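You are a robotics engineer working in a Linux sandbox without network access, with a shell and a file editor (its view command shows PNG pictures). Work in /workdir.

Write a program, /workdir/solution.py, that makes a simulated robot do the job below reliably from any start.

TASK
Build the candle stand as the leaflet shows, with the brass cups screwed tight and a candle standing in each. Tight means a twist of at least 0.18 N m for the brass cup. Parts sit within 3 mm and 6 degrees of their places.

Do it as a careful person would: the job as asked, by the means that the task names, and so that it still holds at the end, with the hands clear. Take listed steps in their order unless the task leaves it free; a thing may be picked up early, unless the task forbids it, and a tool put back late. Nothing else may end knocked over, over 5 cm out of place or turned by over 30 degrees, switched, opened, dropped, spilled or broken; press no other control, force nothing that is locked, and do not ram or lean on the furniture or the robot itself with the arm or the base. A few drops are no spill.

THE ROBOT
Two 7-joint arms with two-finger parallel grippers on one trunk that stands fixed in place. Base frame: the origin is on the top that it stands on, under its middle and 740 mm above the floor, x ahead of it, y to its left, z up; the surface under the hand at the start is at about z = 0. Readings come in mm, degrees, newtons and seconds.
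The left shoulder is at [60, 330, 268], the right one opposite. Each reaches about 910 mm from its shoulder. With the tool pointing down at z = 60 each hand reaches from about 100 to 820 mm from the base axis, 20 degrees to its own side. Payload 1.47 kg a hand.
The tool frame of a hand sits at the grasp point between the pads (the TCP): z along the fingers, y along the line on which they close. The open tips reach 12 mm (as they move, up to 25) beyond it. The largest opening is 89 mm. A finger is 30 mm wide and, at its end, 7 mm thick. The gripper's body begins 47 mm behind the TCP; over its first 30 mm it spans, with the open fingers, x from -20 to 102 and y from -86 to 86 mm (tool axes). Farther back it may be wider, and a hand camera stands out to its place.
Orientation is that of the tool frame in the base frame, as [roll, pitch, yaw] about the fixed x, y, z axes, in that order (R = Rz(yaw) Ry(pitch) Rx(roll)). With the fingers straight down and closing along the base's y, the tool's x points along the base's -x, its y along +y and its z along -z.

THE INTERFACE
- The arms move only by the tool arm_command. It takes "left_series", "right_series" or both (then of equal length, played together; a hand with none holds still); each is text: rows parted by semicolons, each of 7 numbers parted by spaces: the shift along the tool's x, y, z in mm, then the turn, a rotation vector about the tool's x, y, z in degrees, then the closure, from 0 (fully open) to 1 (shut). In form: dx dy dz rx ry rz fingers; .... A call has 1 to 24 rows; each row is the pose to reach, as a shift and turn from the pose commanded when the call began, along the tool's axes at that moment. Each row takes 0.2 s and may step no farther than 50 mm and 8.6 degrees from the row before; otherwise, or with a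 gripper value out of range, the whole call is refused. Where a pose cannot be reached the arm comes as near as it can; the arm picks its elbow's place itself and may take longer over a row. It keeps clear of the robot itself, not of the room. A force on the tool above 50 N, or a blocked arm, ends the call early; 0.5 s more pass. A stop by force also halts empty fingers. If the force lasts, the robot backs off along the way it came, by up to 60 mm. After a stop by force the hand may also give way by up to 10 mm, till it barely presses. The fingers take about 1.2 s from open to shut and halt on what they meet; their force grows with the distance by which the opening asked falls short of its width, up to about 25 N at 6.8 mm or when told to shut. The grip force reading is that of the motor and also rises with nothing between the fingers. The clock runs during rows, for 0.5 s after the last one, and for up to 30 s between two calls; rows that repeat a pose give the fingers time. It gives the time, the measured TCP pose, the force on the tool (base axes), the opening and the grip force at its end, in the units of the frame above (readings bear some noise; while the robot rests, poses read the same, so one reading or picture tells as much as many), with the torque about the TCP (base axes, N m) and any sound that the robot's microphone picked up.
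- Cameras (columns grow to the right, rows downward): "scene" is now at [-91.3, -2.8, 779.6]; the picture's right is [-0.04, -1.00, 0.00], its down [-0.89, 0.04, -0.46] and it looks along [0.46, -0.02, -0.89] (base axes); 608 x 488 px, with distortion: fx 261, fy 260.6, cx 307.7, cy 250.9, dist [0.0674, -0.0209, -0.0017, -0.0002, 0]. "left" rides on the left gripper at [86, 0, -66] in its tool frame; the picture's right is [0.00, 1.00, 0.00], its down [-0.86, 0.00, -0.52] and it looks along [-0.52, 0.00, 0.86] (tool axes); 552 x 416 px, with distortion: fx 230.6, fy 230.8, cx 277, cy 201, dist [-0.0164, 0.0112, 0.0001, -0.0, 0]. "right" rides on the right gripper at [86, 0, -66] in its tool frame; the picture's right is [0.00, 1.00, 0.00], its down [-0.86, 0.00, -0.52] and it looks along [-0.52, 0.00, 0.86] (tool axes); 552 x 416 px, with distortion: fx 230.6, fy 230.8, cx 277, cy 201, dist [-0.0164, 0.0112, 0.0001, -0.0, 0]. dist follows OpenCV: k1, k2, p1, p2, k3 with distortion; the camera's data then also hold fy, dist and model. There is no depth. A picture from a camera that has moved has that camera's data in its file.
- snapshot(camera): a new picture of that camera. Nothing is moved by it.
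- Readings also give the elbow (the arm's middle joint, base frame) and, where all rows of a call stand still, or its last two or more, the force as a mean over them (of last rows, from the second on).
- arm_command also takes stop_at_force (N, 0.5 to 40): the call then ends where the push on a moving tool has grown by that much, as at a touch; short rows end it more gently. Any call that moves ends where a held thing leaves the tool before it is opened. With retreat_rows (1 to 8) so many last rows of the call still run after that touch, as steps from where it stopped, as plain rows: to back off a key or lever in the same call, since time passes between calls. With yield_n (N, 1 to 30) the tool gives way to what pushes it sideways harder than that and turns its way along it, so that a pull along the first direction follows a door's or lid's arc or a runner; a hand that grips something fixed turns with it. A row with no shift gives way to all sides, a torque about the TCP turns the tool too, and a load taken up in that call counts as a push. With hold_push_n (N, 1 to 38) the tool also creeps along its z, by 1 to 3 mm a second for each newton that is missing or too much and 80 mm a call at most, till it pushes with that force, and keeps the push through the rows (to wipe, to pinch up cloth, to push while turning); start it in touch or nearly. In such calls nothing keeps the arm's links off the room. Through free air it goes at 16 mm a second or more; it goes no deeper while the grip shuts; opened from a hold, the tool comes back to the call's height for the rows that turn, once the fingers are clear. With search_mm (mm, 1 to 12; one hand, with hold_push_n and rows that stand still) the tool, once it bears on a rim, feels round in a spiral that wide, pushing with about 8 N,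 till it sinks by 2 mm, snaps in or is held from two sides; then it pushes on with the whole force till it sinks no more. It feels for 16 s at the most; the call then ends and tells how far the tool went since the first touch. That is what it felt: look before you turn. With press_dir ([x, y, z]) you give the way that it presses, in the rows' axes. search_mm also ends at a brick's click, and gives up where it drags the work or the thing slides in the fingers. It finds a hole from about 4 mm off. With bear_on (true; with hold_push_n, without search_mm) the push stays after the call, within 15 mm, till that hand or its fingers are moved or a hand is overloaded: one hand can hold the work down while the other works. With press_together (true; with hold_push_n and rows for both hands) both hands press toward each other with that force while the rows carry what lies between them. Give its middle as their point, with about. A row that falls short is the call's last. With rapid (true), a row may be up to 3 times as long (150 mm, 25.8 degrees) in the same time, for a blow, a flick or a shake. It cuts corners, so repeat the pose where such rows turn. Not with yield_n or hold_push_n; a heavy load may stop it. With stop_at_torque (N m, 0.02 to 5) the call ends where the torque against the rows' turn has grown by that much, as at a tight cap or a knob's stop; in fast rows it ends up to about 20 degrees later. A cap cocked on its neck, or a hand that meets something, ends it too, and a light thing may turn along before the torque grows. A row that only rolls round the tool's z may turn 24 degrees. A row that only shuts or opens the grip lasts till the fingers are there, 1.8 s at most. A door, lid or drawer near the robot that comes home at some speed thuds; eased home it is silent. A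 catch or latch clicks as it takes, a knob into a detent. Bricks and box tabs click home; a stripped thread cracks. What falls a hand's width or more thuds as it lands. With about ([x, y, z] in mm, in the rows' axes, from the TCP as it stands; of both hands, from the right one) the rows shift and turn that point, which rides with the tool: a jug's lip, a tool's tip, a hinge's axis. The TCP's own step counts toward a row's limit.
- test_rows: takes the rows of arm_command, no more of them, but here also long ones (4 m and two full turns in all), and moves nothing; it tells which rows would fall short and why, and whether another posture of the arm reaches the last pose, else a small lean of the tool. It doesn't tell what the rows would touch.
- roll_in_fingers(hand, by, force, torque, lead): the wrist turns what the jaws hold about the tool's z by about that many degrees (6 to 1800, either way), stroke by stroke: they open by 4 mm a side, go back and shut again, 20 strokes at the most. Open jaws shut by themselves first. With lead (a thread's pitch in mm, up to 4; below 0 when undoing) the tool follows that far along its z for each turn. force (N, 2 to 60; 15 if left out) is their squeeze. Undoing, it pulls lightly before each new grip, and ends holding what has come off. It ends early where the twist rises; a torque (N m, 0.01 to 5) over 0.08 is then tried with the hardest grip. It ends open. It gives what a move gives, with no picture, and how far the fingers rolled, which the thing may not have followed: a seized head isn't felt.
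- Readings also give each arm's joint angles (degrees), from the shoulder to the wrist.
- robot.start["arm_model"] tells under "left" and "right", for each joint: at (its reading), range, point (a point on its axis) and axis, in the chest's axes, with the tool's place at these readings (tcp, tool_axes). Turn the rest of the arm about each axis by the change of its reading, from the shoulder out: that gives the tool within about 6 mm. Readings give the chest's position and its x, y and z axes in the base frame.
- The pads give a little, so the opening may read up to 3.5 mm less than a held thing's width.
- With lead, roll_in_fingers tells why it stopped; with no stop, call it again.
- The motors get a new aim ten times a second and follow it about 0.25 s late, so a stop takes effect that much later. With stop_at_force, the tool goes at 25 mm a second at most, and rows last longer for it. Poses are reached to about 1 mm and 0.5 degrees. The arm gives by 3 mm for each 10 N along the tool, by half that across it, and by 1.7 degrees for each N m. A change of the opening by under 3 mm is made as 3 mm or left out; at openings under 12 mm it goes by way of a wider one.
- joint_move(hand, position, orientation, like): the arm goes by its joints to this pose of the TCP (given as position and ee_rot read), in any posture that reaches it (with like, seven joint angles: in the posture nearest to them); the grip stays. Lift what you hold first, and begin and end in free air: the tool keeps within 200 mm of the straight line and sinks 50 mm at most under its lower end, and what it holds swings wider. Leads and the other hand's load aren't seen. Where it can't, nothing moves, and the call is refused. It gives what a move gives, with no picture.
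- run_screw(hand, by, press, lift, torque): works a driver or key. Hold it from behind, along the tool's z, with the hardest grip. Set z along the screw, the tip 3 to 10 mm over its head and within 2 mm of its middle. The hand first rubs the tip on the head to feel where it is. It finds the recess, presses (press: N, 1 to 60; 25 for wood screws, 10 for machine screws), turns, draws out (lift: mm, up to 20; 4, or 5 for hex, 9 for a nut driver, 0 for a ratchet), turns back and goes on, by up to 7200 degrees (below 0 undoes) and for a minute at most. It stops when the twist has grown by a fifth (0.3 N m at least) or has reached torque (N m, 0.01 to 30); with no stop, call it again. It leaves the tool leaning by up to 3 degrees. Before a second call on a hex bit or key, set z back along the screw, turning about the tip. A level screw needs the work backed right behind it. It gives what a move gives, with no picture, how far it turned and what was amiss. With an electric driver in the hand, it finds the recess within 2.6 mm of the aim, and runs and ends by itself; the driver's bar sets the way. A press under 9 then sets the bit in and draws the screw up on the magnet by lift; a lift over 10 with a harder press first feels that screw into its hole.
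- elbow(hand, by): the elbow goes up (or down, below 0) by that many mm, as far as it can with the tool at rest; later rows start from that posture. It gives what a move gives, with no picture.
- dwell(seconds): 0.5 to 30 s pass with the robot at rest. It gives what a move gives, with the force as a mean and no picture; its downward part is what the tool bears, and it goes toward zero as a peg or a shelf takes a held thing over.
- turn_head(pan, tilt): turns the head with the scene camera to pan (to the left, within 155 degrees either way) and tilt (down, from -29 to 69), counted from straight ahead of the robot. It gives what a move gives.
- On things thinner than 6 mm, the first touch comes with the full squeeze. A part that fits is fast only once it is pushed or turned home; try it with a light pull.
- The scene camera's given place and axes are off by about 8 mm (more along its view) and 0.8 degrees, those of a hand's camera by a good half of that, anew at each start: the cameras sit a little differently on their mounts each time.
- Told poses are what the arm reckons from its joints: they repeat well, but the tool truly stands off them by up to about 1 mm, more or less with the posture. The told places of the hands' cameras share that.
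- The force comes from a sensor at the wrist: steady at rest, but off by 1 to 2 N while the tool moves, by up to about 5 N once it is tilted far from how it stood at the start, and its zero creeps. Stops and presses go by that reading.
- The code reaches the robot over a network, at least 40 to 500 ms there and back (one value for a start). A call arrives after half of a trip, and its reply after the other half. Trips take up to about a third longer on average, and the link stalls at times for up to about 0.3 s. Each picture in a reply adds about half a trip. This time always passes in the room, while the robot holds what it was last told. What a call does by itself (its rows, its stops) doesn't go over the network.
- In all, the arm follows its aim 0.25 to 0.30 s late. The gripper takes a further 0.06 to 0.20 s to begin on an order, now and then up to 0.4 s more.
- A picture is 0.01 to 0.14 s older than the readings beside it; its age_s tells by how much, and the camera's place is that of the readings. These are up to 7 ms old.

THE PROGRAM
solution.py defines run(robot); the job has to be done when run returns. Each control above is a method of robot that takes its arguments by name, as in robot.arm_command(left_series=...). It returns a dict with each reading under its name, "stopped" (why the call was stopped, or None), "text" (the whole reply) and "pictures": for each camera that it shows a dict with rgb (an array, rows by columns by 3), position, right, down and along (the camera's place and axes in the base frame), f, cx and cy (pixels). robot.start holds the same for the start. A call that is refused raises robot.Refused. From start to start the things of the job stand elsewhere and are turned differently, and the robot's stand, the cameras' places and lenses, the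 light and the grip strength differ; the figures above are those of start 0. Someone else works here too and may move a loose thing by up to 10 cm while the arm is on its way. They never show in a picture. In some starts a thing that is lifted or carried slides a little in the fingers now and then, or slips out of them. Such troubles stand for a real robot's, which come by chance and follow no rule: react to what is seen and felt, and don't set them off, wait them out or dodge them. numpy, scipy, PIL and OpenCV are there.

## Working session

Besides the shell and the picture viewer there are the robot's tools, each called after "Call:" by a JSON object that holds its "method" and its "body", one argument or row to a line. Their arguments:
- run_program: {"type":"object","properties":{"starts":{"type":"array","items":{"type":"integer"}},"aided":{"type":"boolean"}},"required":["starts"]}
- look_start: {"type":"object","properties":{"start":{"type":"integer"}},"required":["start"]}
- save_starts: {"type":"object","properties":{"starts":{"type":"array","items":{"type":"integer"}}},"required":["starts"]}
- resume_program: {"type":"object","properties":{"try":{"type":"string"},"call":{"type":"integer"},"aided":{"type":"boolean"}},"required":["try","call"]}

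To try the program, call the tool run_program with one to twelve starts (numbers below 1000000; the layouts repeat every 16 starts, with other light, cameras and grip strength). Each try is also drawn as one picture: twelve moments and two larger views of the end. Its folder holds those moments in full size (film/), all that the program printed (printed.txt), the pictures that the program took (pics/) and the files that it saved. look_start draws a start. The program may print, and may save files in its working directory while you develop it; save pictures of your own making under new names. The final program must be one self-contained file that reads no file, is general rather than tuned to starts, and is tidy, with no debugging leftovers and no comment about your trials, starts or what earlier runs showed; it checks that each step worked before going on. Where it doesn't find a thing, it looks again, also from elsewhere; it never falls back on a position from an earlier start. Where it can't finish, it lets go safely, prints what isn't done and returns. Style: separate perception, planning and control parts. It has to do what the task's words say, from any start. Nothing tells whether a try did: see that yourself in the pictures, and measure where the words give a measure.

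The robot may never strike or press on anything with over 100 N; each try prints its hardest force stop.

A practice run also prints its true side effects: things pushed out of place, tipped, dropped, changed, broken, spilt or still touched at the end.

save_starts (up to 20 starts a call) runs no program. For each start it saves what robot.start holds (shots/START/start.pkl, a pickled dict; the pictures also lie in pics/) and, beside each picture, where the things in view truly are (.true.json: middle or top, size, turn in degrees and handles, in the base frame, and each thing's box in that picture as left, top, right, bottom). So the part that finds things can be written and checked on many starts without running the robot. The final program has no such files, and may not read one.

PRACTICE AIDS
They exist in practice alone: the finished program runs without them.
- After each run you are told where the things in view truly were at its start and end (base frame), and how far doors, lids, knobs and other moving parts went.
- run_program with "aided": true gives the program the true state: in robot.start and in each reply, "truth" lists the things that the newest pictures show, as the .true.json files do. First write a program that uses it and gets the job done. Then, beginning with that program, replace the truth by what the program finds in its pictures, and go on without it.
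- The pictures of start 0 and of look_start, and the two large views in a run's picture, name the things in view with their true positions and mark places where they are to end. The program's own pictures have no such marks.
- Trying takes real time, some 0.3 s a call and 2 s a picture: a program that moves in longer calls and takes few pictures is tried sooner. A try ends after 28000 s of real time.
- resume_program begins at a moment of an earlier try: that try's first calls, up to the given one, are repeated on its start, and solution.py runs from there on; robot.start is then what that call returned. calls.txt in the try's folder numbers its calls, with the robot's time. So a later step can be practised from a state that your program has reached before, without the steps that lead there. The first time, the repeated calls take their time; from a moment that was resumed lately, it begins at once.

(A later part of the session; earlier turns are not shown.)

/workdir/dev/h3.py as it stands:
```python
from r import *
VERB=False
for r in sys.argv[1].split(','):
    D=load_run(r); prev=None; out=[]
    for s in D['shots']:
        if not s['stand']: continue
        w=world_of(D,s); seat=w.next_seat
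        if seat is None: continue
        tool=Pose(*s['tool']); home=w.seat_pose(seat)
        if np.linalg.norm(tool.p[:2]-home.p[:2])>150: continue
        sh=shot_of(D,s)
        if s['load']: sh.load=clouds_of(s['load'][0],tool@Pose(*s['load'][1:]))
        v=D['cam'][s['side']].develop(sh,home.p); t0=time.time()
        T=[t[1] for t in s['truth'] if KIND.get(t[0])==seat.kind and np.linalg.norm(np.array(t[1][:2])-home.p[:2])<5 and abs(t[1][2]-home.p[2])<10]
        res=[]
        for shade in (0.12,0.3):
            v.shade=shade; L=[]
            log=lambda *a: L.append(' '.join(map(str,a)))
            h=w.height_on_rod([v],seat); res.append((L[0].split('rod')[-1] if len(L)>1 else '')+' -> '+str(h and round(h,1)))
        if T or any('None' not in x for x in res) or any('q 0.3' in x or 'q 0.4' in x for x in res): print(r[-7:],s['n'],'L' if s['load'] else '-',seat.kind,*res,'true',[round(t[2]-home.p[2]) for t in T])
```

```bash
cd /workdir; sed -i 's/^VERB=False/import r as R_/; s/            log=lambda/            R_.log=lambda/; s/^for r in/for rr in/; s/load_run(r)/load_run(rr)/; s/print(r\[/print(rr[/' dev/h3.py; python3 dev/h3.py 007_start0,007_start4,007_start1 | cut -c1-150 | head -70
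```

```text
_start0 19 - knob  q 0.77 h 0.0 -> 0.0  q 0.78 h -0.0 -> -0.0 true [0]
_start0 24 - knob  q 0.72 h -1.2 -> -1.2  q 0.74 h -1.3 -> -1.3 true [0]
_start0 29 - knob  q 0.75 h -0.5 -> -0.5  q 0.75 h -0.6 -> -0.6 true [0]
_start0 34 - ball  q 0.82 h -0.8 -> -0.8  q 0.81 h -0.8 -> -0.8 true [0]
_start0 39 - ball  q 0.81 h 0.5 -> 0.5  q 0.81 h 0.4 -> 0.4 true [0]
_start0 44 - disc  q 0.56 h -1.0 -> -0.6  q 0.58 h -0.6 -> -0.3 true [0]
_start0 49 - ball  q 0.72 h 0.1 -> 0.1  q 0.81 h 0.0 -> 0.0 true [0]
_start0 54 - disc  q 0.68 h -0.8 -> -0.8  q 0.75 h -1.0 -> -1.0 true [0]
_start0 59 - cup  q 0.89 h -3.1 -> None  q 0.87 h -3.0 -> None true [0]
_start0 64 - cup  q 0.98 h 1.0 -> 1.0  q 0.98 h 1.0 -> 1.0 true [0]
_start0 67 L cup  q 0.92 h 2.0 -> 2.0  q 0.82 h 2.2 -> 2.2 true [0]
_start0 68 L cup  q 0.98 h 2.0 -> 2.0  q 0.99 h 1.9 -> 1.9 true [0]
_start0 69 L cup  q 0.92 h 1.1 -> 1.1  q 0.83 h 1.3 -> 1.3 true [0]
_start0 72 L cup  q 0.91 h 1.2 -> 1.2  q 0.82 h 1.3 -> 1.3 true [0]
_start0 73 L cup  q 0.97 h 1.3 -> 1.3  q 0.98 h 1.4 -> 1.4 true [0]
_start0 74 L cup  q 0.90 h 2.0 -> 2.0  q 0.81 h 2.1 -> 2.1 true [0]
_start0 77 L cup  q 0.93 h 1.8 -> 1.8  q 0.80 h 2.0 -> 2.0 true [0]
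_start0 78 L cup  q 0.99 h 1.4 -> 1.4  q 0.99 h 1.4 -> 1.4 true [0]
_start0 79 L cup  q 0.93 h 1.2 -> 1.2  q 0.83 h 1.4 -> 1.4 true [0]
_start0 82 L cup  q 0.91 h 1.3 -> 1.3  q 0.81 h 1.5 -> 1.5 true [0]
_start0 83 L cup  q 0.97 h 1.6 -> 1.6  q 0.98 h 1.5 -> 1.5 true [0]
_start0 84 L cup  q 0.88 h 1.2 -> 1.2  q 0.82 h 1.4 -> 1.4 true [0]
_start0 87 L cup  q 0.91 h 1.2 -> 1.2  q 0.82 h 1.3 -> 1.3 true [0]
_start0 88 L cup  q 0.90 h 1.6 -> 1.6  q 0.90 h 1.5 -> 1.5 true [0]
_start0 89 L cup  q 0.93 h 1.5 -> 1.5  q 0.84 h 1.7 -> 1.7 true [0]
_start0 92 L cup  q 0.95 h 1.4 -> 1.4  q 0.81 h 1.6 -> 1.6 true [0]
_start0 93 L cup  q 0.93 h 1.8 -> 1.8  q 0.94 h 1.8 -> 1.8 true [0]
_start0 94 L cup  q 0.92 h 1.4 -> 1.4  q 0.84 h 1.5 -> 1.5 true [0]
_start0 97 L cup  q 0.93 h 1.7 -> 1.7  q 0.83 h 1.9 -> 1.9 true [0]
_start0 98 L cup  q 0.99 h 1.1 -> 1.1  q 0.99 h 1.0 -> 1.0 true [0]
_start4 24 - knob  q 0.73 h 0.6 -> 0.6  q 0.76 h 0.6 -> 0.6 true [0]
_start4 34 - knob  q 0.67 h -0.6 -> 0.1  q 0.75 h -0.6 -> -0.6 true [0]
_start4 39 - ball  q 0.80 h 0.4 -> 0.4  q 0.80 h 0.4 -> 0.4 true [0]
_start1 34 - knob  q 0.77 h 1.2 -> 1.2  q 0.75 h 0.9 -> 0.9 true [0]
_start1 39 - knob  q 0.68 h -1.2 -> -0.9  q 0.71 h -1.3 -> -1.3 true [0]
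```

```bash
cd /workdir; ls; wc -l src/*.py; cat dev/ed.py; cat dev/build.py
```

```text
dev
pics
runs
shots
solution.py
src
start0
   177 src/a_common.py
   214 src/b_vision.py
   354 src/c_detect.py
   249 src/d_world.py
   555 src/e_plan.py
   127 src/f_control.py
   544 src/g_job.py
  2220 total
import re
def sub(f,a,b):
    f='/workdir/src/'+{'a':'a_common.py','b':'b_vision.py','c':'c_detect.py','d':'d_world.py','e':'e_plan.py','f':'f_control.py','g':'g_job.py'}.get(f,f)
    s=open(f).read(); assert s.count(a)==1,(f,s.count(a),a); open(f,'w').write(s.replace(a,b))
def redef(f,name,new):
    """replace a top-level def/class or a method (name like '    def foo') up to the next def of the same or lower indent"""
    f='/workdir/src/'+{'a':'a_common.py','b':'b_vision.py','c':'c_detect.py','d':'d_world.py','e':'e_plan.py','f':'f_control.py','g':'g_job.py'}[f]
    L=open(f).read().split('\n'); ind=len(name)-len(name.lstrip())
    i,=[k for k,l in enumerate(L) if l.startswith(name+'(') or l.startswith(name+':')]
    j=i+1
    while j<len(L) and (not L[j].strip() or len(L[j])-len(L[j].lstrip())>ind): j+=1
    while not L[j-1].strip(): j-=1
    L[i:j]=new.strip('\n').split('\n') if new else []
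    if not new:
        while i<len(L) and not L[i].strip(): del L[i]
    open(f,'w').write('\n'.join(L))
import sys,glob,re
src=''.join(open(f).read() for f in sorted(glob.glob('/workdir/src/*.py')))
if 'final' in sys.argv: src=''.join(l for l in src.splitlines(True) if not l.rstrip().endswith('#DEV'))
else: src+=open('/workdir/dev/hook.py').read()+''.join(open(a).read() for a in sys.argv[1:])
open('/workdir/solution.py','w').write(src); compile(src,'solution.py','exec'); print(len(src.splitlines()),'lines')
```

```bash
cd /workdir; cat src/g_job.py
```

```text
# ======================================================================================
# The job
# ======================================================================================

TIGHT = 0.28    # N m; 0.18 is asked for at least
SEATED = 2.5    # how near to its height a part must be seen to count as in its place
ENGAGED = 3.5   # how far a part must sink past its rod's tip or its cup's rim to count as started


@dataclass
class Load:
    """A part in a hand."""
    side: str
    kind: str
    grip: Pose
    width: float


class Job:
    def __init__(self, robot):
        self.link = Link(robot)
        self.hands = {side: Hand(self.link, side) for side in ('right', 'left')}
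        self.arms = {side: Arm(side, robot.start) for side in self.hands}
        self.cameras = {side: Camera() for side in self.hands}
        self.world = World()
        self.load = None
        self.last_side = 'right'
        self.barred = {side: [] for side in self.hands}

    # ---- Getting about

    def obstacles(self, side, **but):
        idle = other_side(side)
        return obstacles_of(self.world, self.arms[idle].balls(self.hands[idle].posture[None], whole=True)[0], **but)

    def carried(self, side):
        return self.load if self.load and self.load.side == side else None

    def load_balls(self, side):
        load = self.carried(side)
        return load and part_balls(load.kind, load.grip)

    def rise(self, side):
        """Takes a hand up to cruising height, at first by the way that leads out from between things."""
        hand, load = self.hands[side], self.carried(side)
        height = self.obstacles(side).top + 20 + (hang_of(load.kind) if load else 20)
        if hand.aim.p[2] < height - 30 and way_in(hand.aim)[2] < APPROACH - 0.1:
            hand.move(hand.aim.shifted(way_in(hand.aim)))
        if hand.aim.p[2] < height - 5:
            hand.move(hand.aim.shifted(Z * (height - hand.aim.p[2])))

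    def travel(self, side, pose, posture):
        """Swings an arm to a pose by a free way; tells whether there was one."""
        arm, hand, refused = self.arms[side], self.hands[side], []
        self.last_side = side
        while np.abs(hand.posture - posture).max() > 6 or np.linalg.norm(hand.aim.p - pose.p) > 0.1:
            way = route(arm, hand.posture, posture, self.obstacles(side), hand.opening, self.load_balls(side), refused)
            if way is None or len(refused) > 3:
                return False
            try:
                for leg, q in enumerate(way, 1):
                    hand.swing(pose if leg == len(way) else arm.pose(q), q)
                break
            except self.link.robot.Refused as refusal:
                log('REFUSED', refusal, q)  #DEV
                refused.append((hand.posture, q))
        return True

    def rest_posture(self, side, rest):
        return self.arms[side].posture(hand_pose(side, *RESTS[rest]))

    def resting_arm(self, side, rest):
        return self.arms[side].balls(self.rest_posture(side, rest)[None], whole=True)[0]

    def rest(self, side, rest=0):
        if not self.travel(side, hand_pose(side, *RESTS[rest]), self.rest_posture(side, rest)):
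            raise Setback(f'the {side} arm has no free way to its resting place')

    def go_to_first(self, side, dives):
        """Goes to the hover of the first of these dives that the arm can make."""
        for dive in dives[:5]:
            if self.travel(side, dive.hover, dive.posture) and self.hands[side].can_reach([dive.near, dive.goal]):
                return dive
        return None

    # ---- Looking

    def snapshot(self, side):
        shot, load = self.hands[side].snapshot(), self.carried(side)
        if load:
            shot.load = clouds_of(load.kind, shot.tool @ load.grip)
        return shot

    def look(self, side, subject=None):
        return self.cameras[side].develop(self.snapshot(side), subject)

    def look_round(self, lookouts):
        """Pictures from each hand at these lookouts, raised where something is in the way."""
        shots = {side: [] for side in self.hands}
        order = sorted(self.hands, key=lambda side: np.linalg.norm(self.hands[side].pose.p - ARM_FEET[side]))
        self.rest(order[0])
        for side in reversed(order):
            arm, hand, obstacles = self.arms[side], self.hands[side], self.obstacles(side)
            for lookout in lookouts:
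                for lift in (0, 60, 120):
                    pose = hand_pose(side, *lookout).shifted(Z * lift)
                    posture = arm.posture(pose)
                    if (posture is not None and arm.gap(posture[None], obstacles, hand.opening, self.load_balls(side))[0] > 15
                            and self.travel(side, pose, posture)):
                        shots[side].append(self.snapshot(side))
                        break
            self.rest(side)
        return shots

    def survey(self):
        """Finds everything on the table anew; looks from further places if something is missing."""
        world, shots = self.world, {side: [] for side in self.hands}
        for side, hand in self.hands.items():
            if hand.closure > 0 and not self.carried(side):
                hand.open_to(FULL_OPENING)
        for lookouts in (LOOKOUTS, OTHER_LOOKOUTS):
            for side, taken in self.look_round(lookouts).items():
                shots[side] += taken
            if world.room is None and not self.learn_room(shots):
                continue
            views = [self.cameras[side].develop(shot) for side in shots for shot in shots[side]]
            if world.find_stand(views):
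                if not self.load:
                    world.rider = world.height_on_rod(views, world.next_seat)
                world.find_loose(views)
                log_world(world)  #DEV
                if not world.missing():
                    return
        if world.stand is None:
            raise Setback('the stand was not found', survey=True)

    def learn_room(self, shots):
        """Calibrates the cameras and finds the board and the walls; tells whether that worked."""
        def views():
            return [self.cameras[side].develop(shot) for side in shots for shot in shots[side]]

        for side, camera in self.cameras.items():
            camera.balance(shots[side])
        board = find_board(views())
        if board is None or not all([camera.calibrate(shots[side], board) for side, camera in self.cameras.items()]):
            return False
        log('mounts', *[c.mount for c in self.cameras.values()])  #DEV
        self.world.board = find_board(views())
        self.world.room = find_room(views(), self.world.board)
        return True

    def check_load(self):
        """Makes sure that the part is still in the fingers."""
        load = self.load
        if abs(self.hands[load.side].opening - load.width) > 0.45 * load.width:
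            self.hold(None)
            raise Setback(f'the {load.kind} slipped out of the fingers')

    def look_at_load(self):
        """Finds how the part lies in the fingers; returns the view of what is behind it."""
        load, hand = self.load, self.hands[self.load.side]
        self.check_load()
        view = self.cameras[load.side].develop(hand.snapshot(), hand.pose.p)
        grip, quality = find_held(view, hand.pose, load.kind, load.grip)
        log('held', load.kind, grip.p, grip.p - load.grip.p, 'pitch %.1f/%.1f q %.2f' % (pitch_of(load.grip), pitch_of(grip), quality), 'at', hand.pose.apply(grip.p), 'w', hand.opening, load.width)  #DEV
        if quality > 0.45:
            load.grip = grip
        return view.without(clouds_of(load.kind, hand.pose @ load.grip))

    def look_at_part(self, side, part, goal):
        """Checks that a part and its surroundings are as planned for; returns the dive, made to fit."""
        world, hand, before = self.world, self.hands[side], part.pose
        view = self.look(side, part.pose.p)
        there = world.refit(view, part)
        if not there:
            world.forget(part)
        world.notice(view.without(ROBOT_CLOUDS))
        if not there:
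            raise Setback(f'the {part.kind} is not where it was')
        goal = off_ground(world.board, part.pose @ before.inverse() @ goal, hand.opening - 18)
        dive, = plan_dives(self.arms[side], [goal], way_to(part.kind, goal), self.obstacles(side, but_part=part),
                           hand.opening, hang_of(part.kind), hand.posture, margin=0.0)
        if dive is None:
            raise Setback(f'something is in the way of the {part.kind}')
        return dive

    def check_stand(self, views, rod):
        if not self.world.track_stand(views, rod):
            raise Setback('the stand is not where it was', survey=True)

    def look_at_rod(self, side, seat):
        """Finds whether a part is on the rod of this seat, and how high."""
        world = self.world
        view = self.look(side, world.seat_pose(seat).p)
        self.check_stand([view], seat.rod)
        world.rider = world.height_on_rod([view], seat)

    # ---- Fetching

    def hold(self, load):
        self.load, self.world.in_hand = load, load is not None

    def choose_fetch(self, seat):
        world = self.world
        for rest in range(len(RESTS)):
            plans = []
            for side, arm in self.arms.items():
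                plans += [plan_fetch(arm, world, part, seat, self.resting_arm(other_side(side), rest), rest,
                                     self.hands[side].posture, self.barred[side])
                          for part in world.loose if part.kind == seat.kind]
            if any(plans):
                return min(filter(None, plans), key=lambda plan: plan.cost + 3 * (1 - plan.part.quality))
        self.barred = {side: [] for side in self.hands}
        raise Setback(f'no {seat.kind} was found that a hand can take', survey=True)

    def take(self, fetch):
        """Picks a loose part up and lifts it."""
        side, part, grasp, hand = fetch.side, fetch.part, fetch.grasp, self.hands[fetch.side]
        log('FETCH', part.kind, part.pose.p, 'tilt %.0f' % part.pose.tilt, side, 'cost %.1f lean %.0f pitch %.0f' % (fetch.cost, angle_between(grasp.tool.axis, -Z), pitch_of(grasp.grip)), grasp.grip.p, fetch.direct)  #DEV
        self.rest(other_side(side), fetch.rest)
        if not self.go_to_first(side, [fetch.dive]):
            self.barred[side].append(grasp.tool)
            raise Setback(f'the {side} hand cannot get at the {part.kind} that way')
        hand.open_to(grasp.opening)
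        dive = self.look_at_part(side, part, grasp.tool)
        hand.move(dive.near)
        dive = self.look_at_part(side, part, dive.goal)
        try:
            if np.linalg.norm(dive.near.p - hand.aim.p) > 2:
                hand.move(dive.near)
            hand.move(dive.goal, step=5, stop_at_force=6)
            hand.shut()
            if abs(hand.opening - grasp.width + 1) > 3.5:
                hand.open_to(grasp.opening)
                raise Setback(f'the fingers did not close properly on the {part.kind}')
        except Setback:
            self.barred[side].append(grasp.tool)
            raise
        self.world.loose.remove(part)
        self.hold(Load(side, part.kind, gripped(hand.pose, part, grasp.grip), hand.opening))
        hand.move(dive.near, step=14)
        hand.move(dive.hover)
        self.check_load()

    def set_down(self):
        """Puts the part in the hand down on a free place of the board."""
        load, world = self.load, self.world
        side, hand = load.side, self.hands[load.side]
        self.look_at_load()
        self.rise(side)
        dive = self.go_to_first(side, plan_set_down(self.arms[side], world, load.kind, load.grip, load.width,
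                                                    self.obstacles(side), hand.posture))
        if dive is None:
            raise Setback(f'there is no place to put the {load.kind} down')
        hand.move(dive.near, step=5, stop_at_force=6)
        self.check_load()
        hand.glide(dive.goal.shifted(Z * -0.5), step=3, stop_at_force=4)
        part = hand.pose @ load.grip
        hand.open_to(load.width + 16)
        self.hold(None)
        R = np.eye(3) if part.tilt < 15 else swing(Z, part.axis)
        world.loose.append(Sighting(load.kind, world.board.resting(SHAPES[load.kind], part.p, R), 0.9))
        hand.move(dive.near, step=14)
        hand.move(dive.hover)

    def carry_to(self, seat):
        """Brings a part over its seat, by way of the board if it cannot be taken with a fitting grip."""
        for _ in range(4):
            if not self.load:
                self.take(self.choose_fetch(seat))
            load, side = self.load, self.load.side
            dives = plan_seating(self.arms[side], self.world, seat, load.grip, load.width,
                                 self.obstacles(side, but_rod=seat.rod), self.hands[side].posture)
            if self.go_to_first(side, dives):
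                return
            self.set_down()
        raise Setback(f'no grip was found with which to seat the {seat.kind}')

    # ---- Seating

    def depth_on(self, seat):
        """How far the part in the hand is down on its rod or in its cup; below 0 while it is above."""
        home = self.world.seat_pose(seat)
        return seat.entry - float((self.hands[self.load.side].pose.apply(self.load.grip.p) - home.p) @ home.axis)

    def tool_at(self, seat, depth):
        """The pose in which the hand holds its part in line with a seat, at this depth."""
        home = self.world.seat_pose(seat)
        return aligned(self.hands[self.load.side].aim, self.load.grip, home.apply(Z * (seat.entry - depth)), home.axis)

    def sight(self, seat, views):
        """Measures the part in the hand and its rod in one more picture."""
        views.append(self.look_at_load())
        self.check_stand(views[-2:], seat.rod)
        if not can_seat(seat.kind, self.load.grip):
            raise Setback(f'the {seat.kind} has turned in the fingers')

    def engage(self, seat):
        """Gets the part started on its rod or in its cup, feeling for the way in if it catches."""
        load, hand, views = self.load, self.hands[self.load.side], []
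        self.sight(seat, views)
        for _ in range(3):
            hand.move(self.tool_at(seat, -LOOK_GAP))
            self.sight(seat, views)
            if not hand.glide(self.tool_at(seat, -3), step=5, stop_at_force=3):
                hand.glide(self.tool_at(seat, ENGAGED + 2), step=1, stop_at_force=3)
            for radius, rows in ((1.2, 12), (2.3, 14)):
                if self.depth_on(seat) < ENGAGED:
                    log('caught at %.1f' % self.depth_on(seat))  #DEV
                    hand.stir(-self.world.stand.axis, radius, rows)
            depth = self.depth_on(seat)
            log('engage %.1f' % depth)  #DEV
            if depth < -1.5:
                load.grip = load.grip.shifted(self.world.stand.axis @ hand.pose.R * depth)
            if depth >= ENGAGED:
                self.sight(seat, [])
                off = self.world.seat_pose(seat).local(hand.pose.apply(load.grip.p))[:2]
                log('off', off)  #DEV
                if np.linalg.norm(off) < 4:
                    return
            self.check_load()
            hand.move(hand.aim.shifted(self.world.stand.axis * (depth + 6)), step=6)
            views = []
        self.set_down()
        raise Setback(f'the {seat} did not go on')

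    def lower(self, seat):
        """Slides the part down as far as the hand can go with it, stirring it past where it catches."""
        load, hand, down = self.load, self.hands[self.load.side], -self.world.stand.axis
        goal = seat.entry - release_height(seat, load.grip, load.width)
        for _ in range(4):
            stopped = hand.glide(hand.aim.shifted(down * (goal - self.depth_on(seat))), step=4 if seat.kind in BEADS else 2,
                                 stop_at_force=4, yield_n=2)
            rest = goal - self.depth_on(seat)
            log('lower: rest %.1f of %.1f' % (rest, goal), bool(stopped))  #DEV
            if rest < (10 if seat.kind in BEADS else 6.5):
                break
            if stopped:
                hand.stir(down, 0.7, 6)

    def regrip(self, seat):
        """Takes hold of the part that is on its rod but not yet home."""
        world, hold = self.world, HOLDS[seat.kind][0]
        grip = pad_grips(hold, 0.0)[0][1].inverse()
        plans = [(dive.cost, side, dive) for side, arm in self.arms.items()
                 for dive in plan_seating(arm, world, seat, grip, hold.width,
                                          obstacles_of(world, self.resting_arm(other_side(side), 0), but_rod=seat.rod),
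                                          self.hands[side].posture)[:3]]
        for _, side, dive in sorted(plans, key=lambda plan: plan[0]):
            self.rest(other_side(side))
            if self.go_to_first(side, [dive]):
                break
        else:
            raise Setback(f'no hand can get at the {seat}')
        hand = self.hands[side]
        hand.open_to(hold.width + 18)
        self.look_at_rod(side, seat)
        if world.rider is None:
            raise Setback(f'there is no {seat}')
        home = world.seat_pose(seat)
        height = max(world.rider + 2, release_height(seat, grip, hold.width))
        hand.move(aligned(hand.aim, grip, home.apply(Z * (seat.entry + LOOK_GAP)), home.axis))
        hand.move(aligned(hand.aim, grip, home.apply(Z * height), home.axis), step=5, stop_at_force=6)
        hand.shut()
        if abs(hand.opening - hold.width + 1) > 4:
            raise Setback(f'the fingers did not close properly on the {seat}')
        self.hold(Load(side, seat.kind, grip.shifted(Z * (height - world.rider)), hand.opening))
        world.rider = None

    def screw(self, side, seat):
        """Runs the cup in the hand down its thread, stroke by stroke, and tightens it."""
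        hand, wide = self.hands[side], HOLDS['cup'][0].width + 9
        back, forth = plan_stroke(self.arms[side], hand.posture, self.obstacles(side, but_rod=seat.rod), wide)
        if back + forth < 60:
            raise Setback('there is no room to turn the cup')
        level, at, snug = hand.aim.p - hand.aim.axis * 1.5, 0.0, False
        hand.run([np.r_[Z * 1.0, 0, 0, 0]])
        for _ in range(int(2500 / (back + forth)) + 2):
            if forth - at > 5:
                angle, snug = hand.roll(forth - at, THREAD_PITCH * (forth - at) / 360, stop_at_torque=0.1)
                at += angle
            log('stroke at %.0f' % at, 'z %.1f' % hand.pose.p[2], hand.reading('ft_force'), hand.reading('torque'), hand.opening, hand.posture.round(), snug and snug[:70])  #DEV
            hand.open_to(wide)
            start = float(np.clip(at, -back, forth - 60)) if snug else -back
            hand.roll(start - at, (level - hand.aim.p) @ hand.aim.axis)
            at, zero = start, hand.twist()
            hand.shut()
            if snug:
                angle, tight = self.tighten(hand, zero)
                at += angle
                if tight:
                    return
        raise Setback('the cup does not come tight')

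    @staticmethod
    def tighten(hand, zero):
        """Turns a snug cup on in small steps, pressing the stand down; returns the angle and whether it came tight."""
        angle, _ = hand.roll(3, 3.0)
        while angle < 45:
            twist = hand.twist() - zero
            log('tighten %.0f %.3f' % (angle, twist), hand.reading('ft_force'), 'lag %.1f' % turn_vector(hand.pose.R.T @ hand.aim.R)[2])  #DEV
            if twist >= TIGHT:
                return angle, True
            angle += hand.roll(3 if twist < 0.2 else 1.5, 0.15)[0]
        return angle, False

    def mount(self, seat):
        """Puts a part in its place on the stand and checks that it is there."""
        world = self.world
        if not self.load and world.rider is None:
            self.level_stand()
        if world.rider is not None and abs(world.rider) < SEATED and seat.kind != 'cup':
            return world.seat_next()
        if world.rider is None:
            self.carry_to(seat)
            self.engage(seat)
        else:
            self.regrip(seat)
        load, side, hand = self.load, self.load.side, self.hands[self.load.side]
        if seat.kind != 'cup':
            self.lower(seat)
        self.hold(None)
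        world.rider = 0.0
        if seat.kind == 'cup':
            self.screw(side, seat)
        hand.open_to(load.width + 14)
        axis = world.stand.axis
        top = world.seat_pose(seat).apply(Z * (seat.entry + SHAPES[seat.kind].height / 2))
        hand.move(hand.aim.shifted(axis * max(0.0, (top - hand.aim.p) @ axis + 35)))
        self.look_at_rod(side, seat)
        if world.rider is None or abs(world.rider) >= SEATED:
            raise Setback(f'the {seat} is not in its place')
        log('SEATED', seat, '%.1f' % world.rider)  #DEV
        world.seat_next()
        self.rise(side)

    def level_stand(self):
        """If the stand hangs over the board's edge, lifts it by its middle rod and sets it flat on the board."""
        world = self.world
        if stands_firmly(world) or any(seat.rod == 1 and seat.head > 60 for seat in world.seated):
            return
        for place, side in itertools.product(level_places(world), sorted(self.hands, key=lambda side: -world.stand.p[1] * ARM_FEET[side][1])):
            hand = self.hands[side]
            dives = plan_stand_move(self.arms[side], world, place, self.obstacles(side, but_stand=True), hand.posture)
            if dives:
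                self.rest(other_side(side))
            if dives and self.go_to_first(side, dives[:1]):
                break
        else:
            return
        log('LEVEL', world.stand.p, place.p, side)  #DEV
        grip = world.stand.inverse() @ dives[0].goal
        hand.open_to(36)
        self.check_stand([self.look(side)], 1)
        hand.move(world.stand @ grip.shifted(Z * APPROACH))
        hand.move(world.stand @ grip, step=5, stop_at_force=6)
        hand.shut()
        held = Pose([*world.stand.p[:2], place.p[2] + 16], swing(world.stand.axis, Z) @ world.stand.R)
        try:
            if not 4 < hand.opening < 10:
                raise Setback('the fingers did not close on the middle rod', survey=True)
            hand.move(held @ grip, step=4)
            hand.move((place @ grip).shifted(Z * 16), step=8)
        finally:
            hand.glide(hand.aim.shifted(Z * -24), step=2.5, stop_at_force=9)
            world.stand = Pose([*(hand.pose @ grip.inverse()).p[:2], place.p[2]], place.R)
            hand.open_to(36)
        hand.move(hand.aim.shifted(Z * 110))
        view = self.look(side)
        self.check_stand([view], 1)

    # ---- The whole

    def recover(self, setback):
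        """Raises the hand and brings the picture of the table up to date."""
        world, side = self.world, self.last_side
        hand = self.hands[side]
        if self.load and hand.opening < 0.55 * self.load.width:
            self.hold(None)
        if not self.load and hand.closure == 1:
            hand.open_to(max(hand.opening + 14, 50))
        self.rise(side)
        if world.stand and world.missing() and not setback.survey:
            view = self.look(side)
            if not self.load:
                world.rider = world.height_on_rod([view], world.next_seat)
            world.notice(view)
        if setback.survey or world.stand is None or world.missing():
            self.survey()

    def persist(self, step, *arguments, tries=8):
        """Runs a step until it works; tells whether it did."""
        setback = None
        for _ in range(tries):
            try:
                if setback:
                    self.recover(setback)
                step(*arguments)
                return True
            except Setback as trouble:
                log('SETBACK', trouble)  #DEV
                setback = trouble
        print(f'Giving up: {setback}.')
        return False

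    def build(self):
        if self.persist(self.survey, tries=2):
            while self.world.next_seat and self.persist(self.mount, self.world.next_seat):
                pass

    def let_go(self):
        """Puts down what is still held, on the spot if need be, and takes the hands clear."""
        if self.load:
            side, hand = self.load.side, self.hands[self.load.side]
            try:
                self.set_down()
            except Setback:
                hand.glide(hand.aim.shifted(Z * (BOARD_TOP - hand.aim.p[2])), step=5, stop_at_force=4)
                self.hold(None)
        for side in sorted(self.hands, key=lambda side: side != self.last_side):
            hand = self.hands[side]
            try:
                if hand.closure == 1:
                    hand.open_to(hand.opening + 14)
                self.rise(side)
                self.rest(side)
            except Setback as trouble:
                print(f'Not done: clearing the hands, as {trouble}.')

    def report(self):
        for seat in self.world.seats:
            if seat not in self.world.seated:
                print(f'Not done: the {seat}.')


def run(robot):
    job = Job(robot)
    log_begin(job)  #DEV
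    job.build()
    job.let_go()
    job.report()
    log_end(job)  #DEV
```

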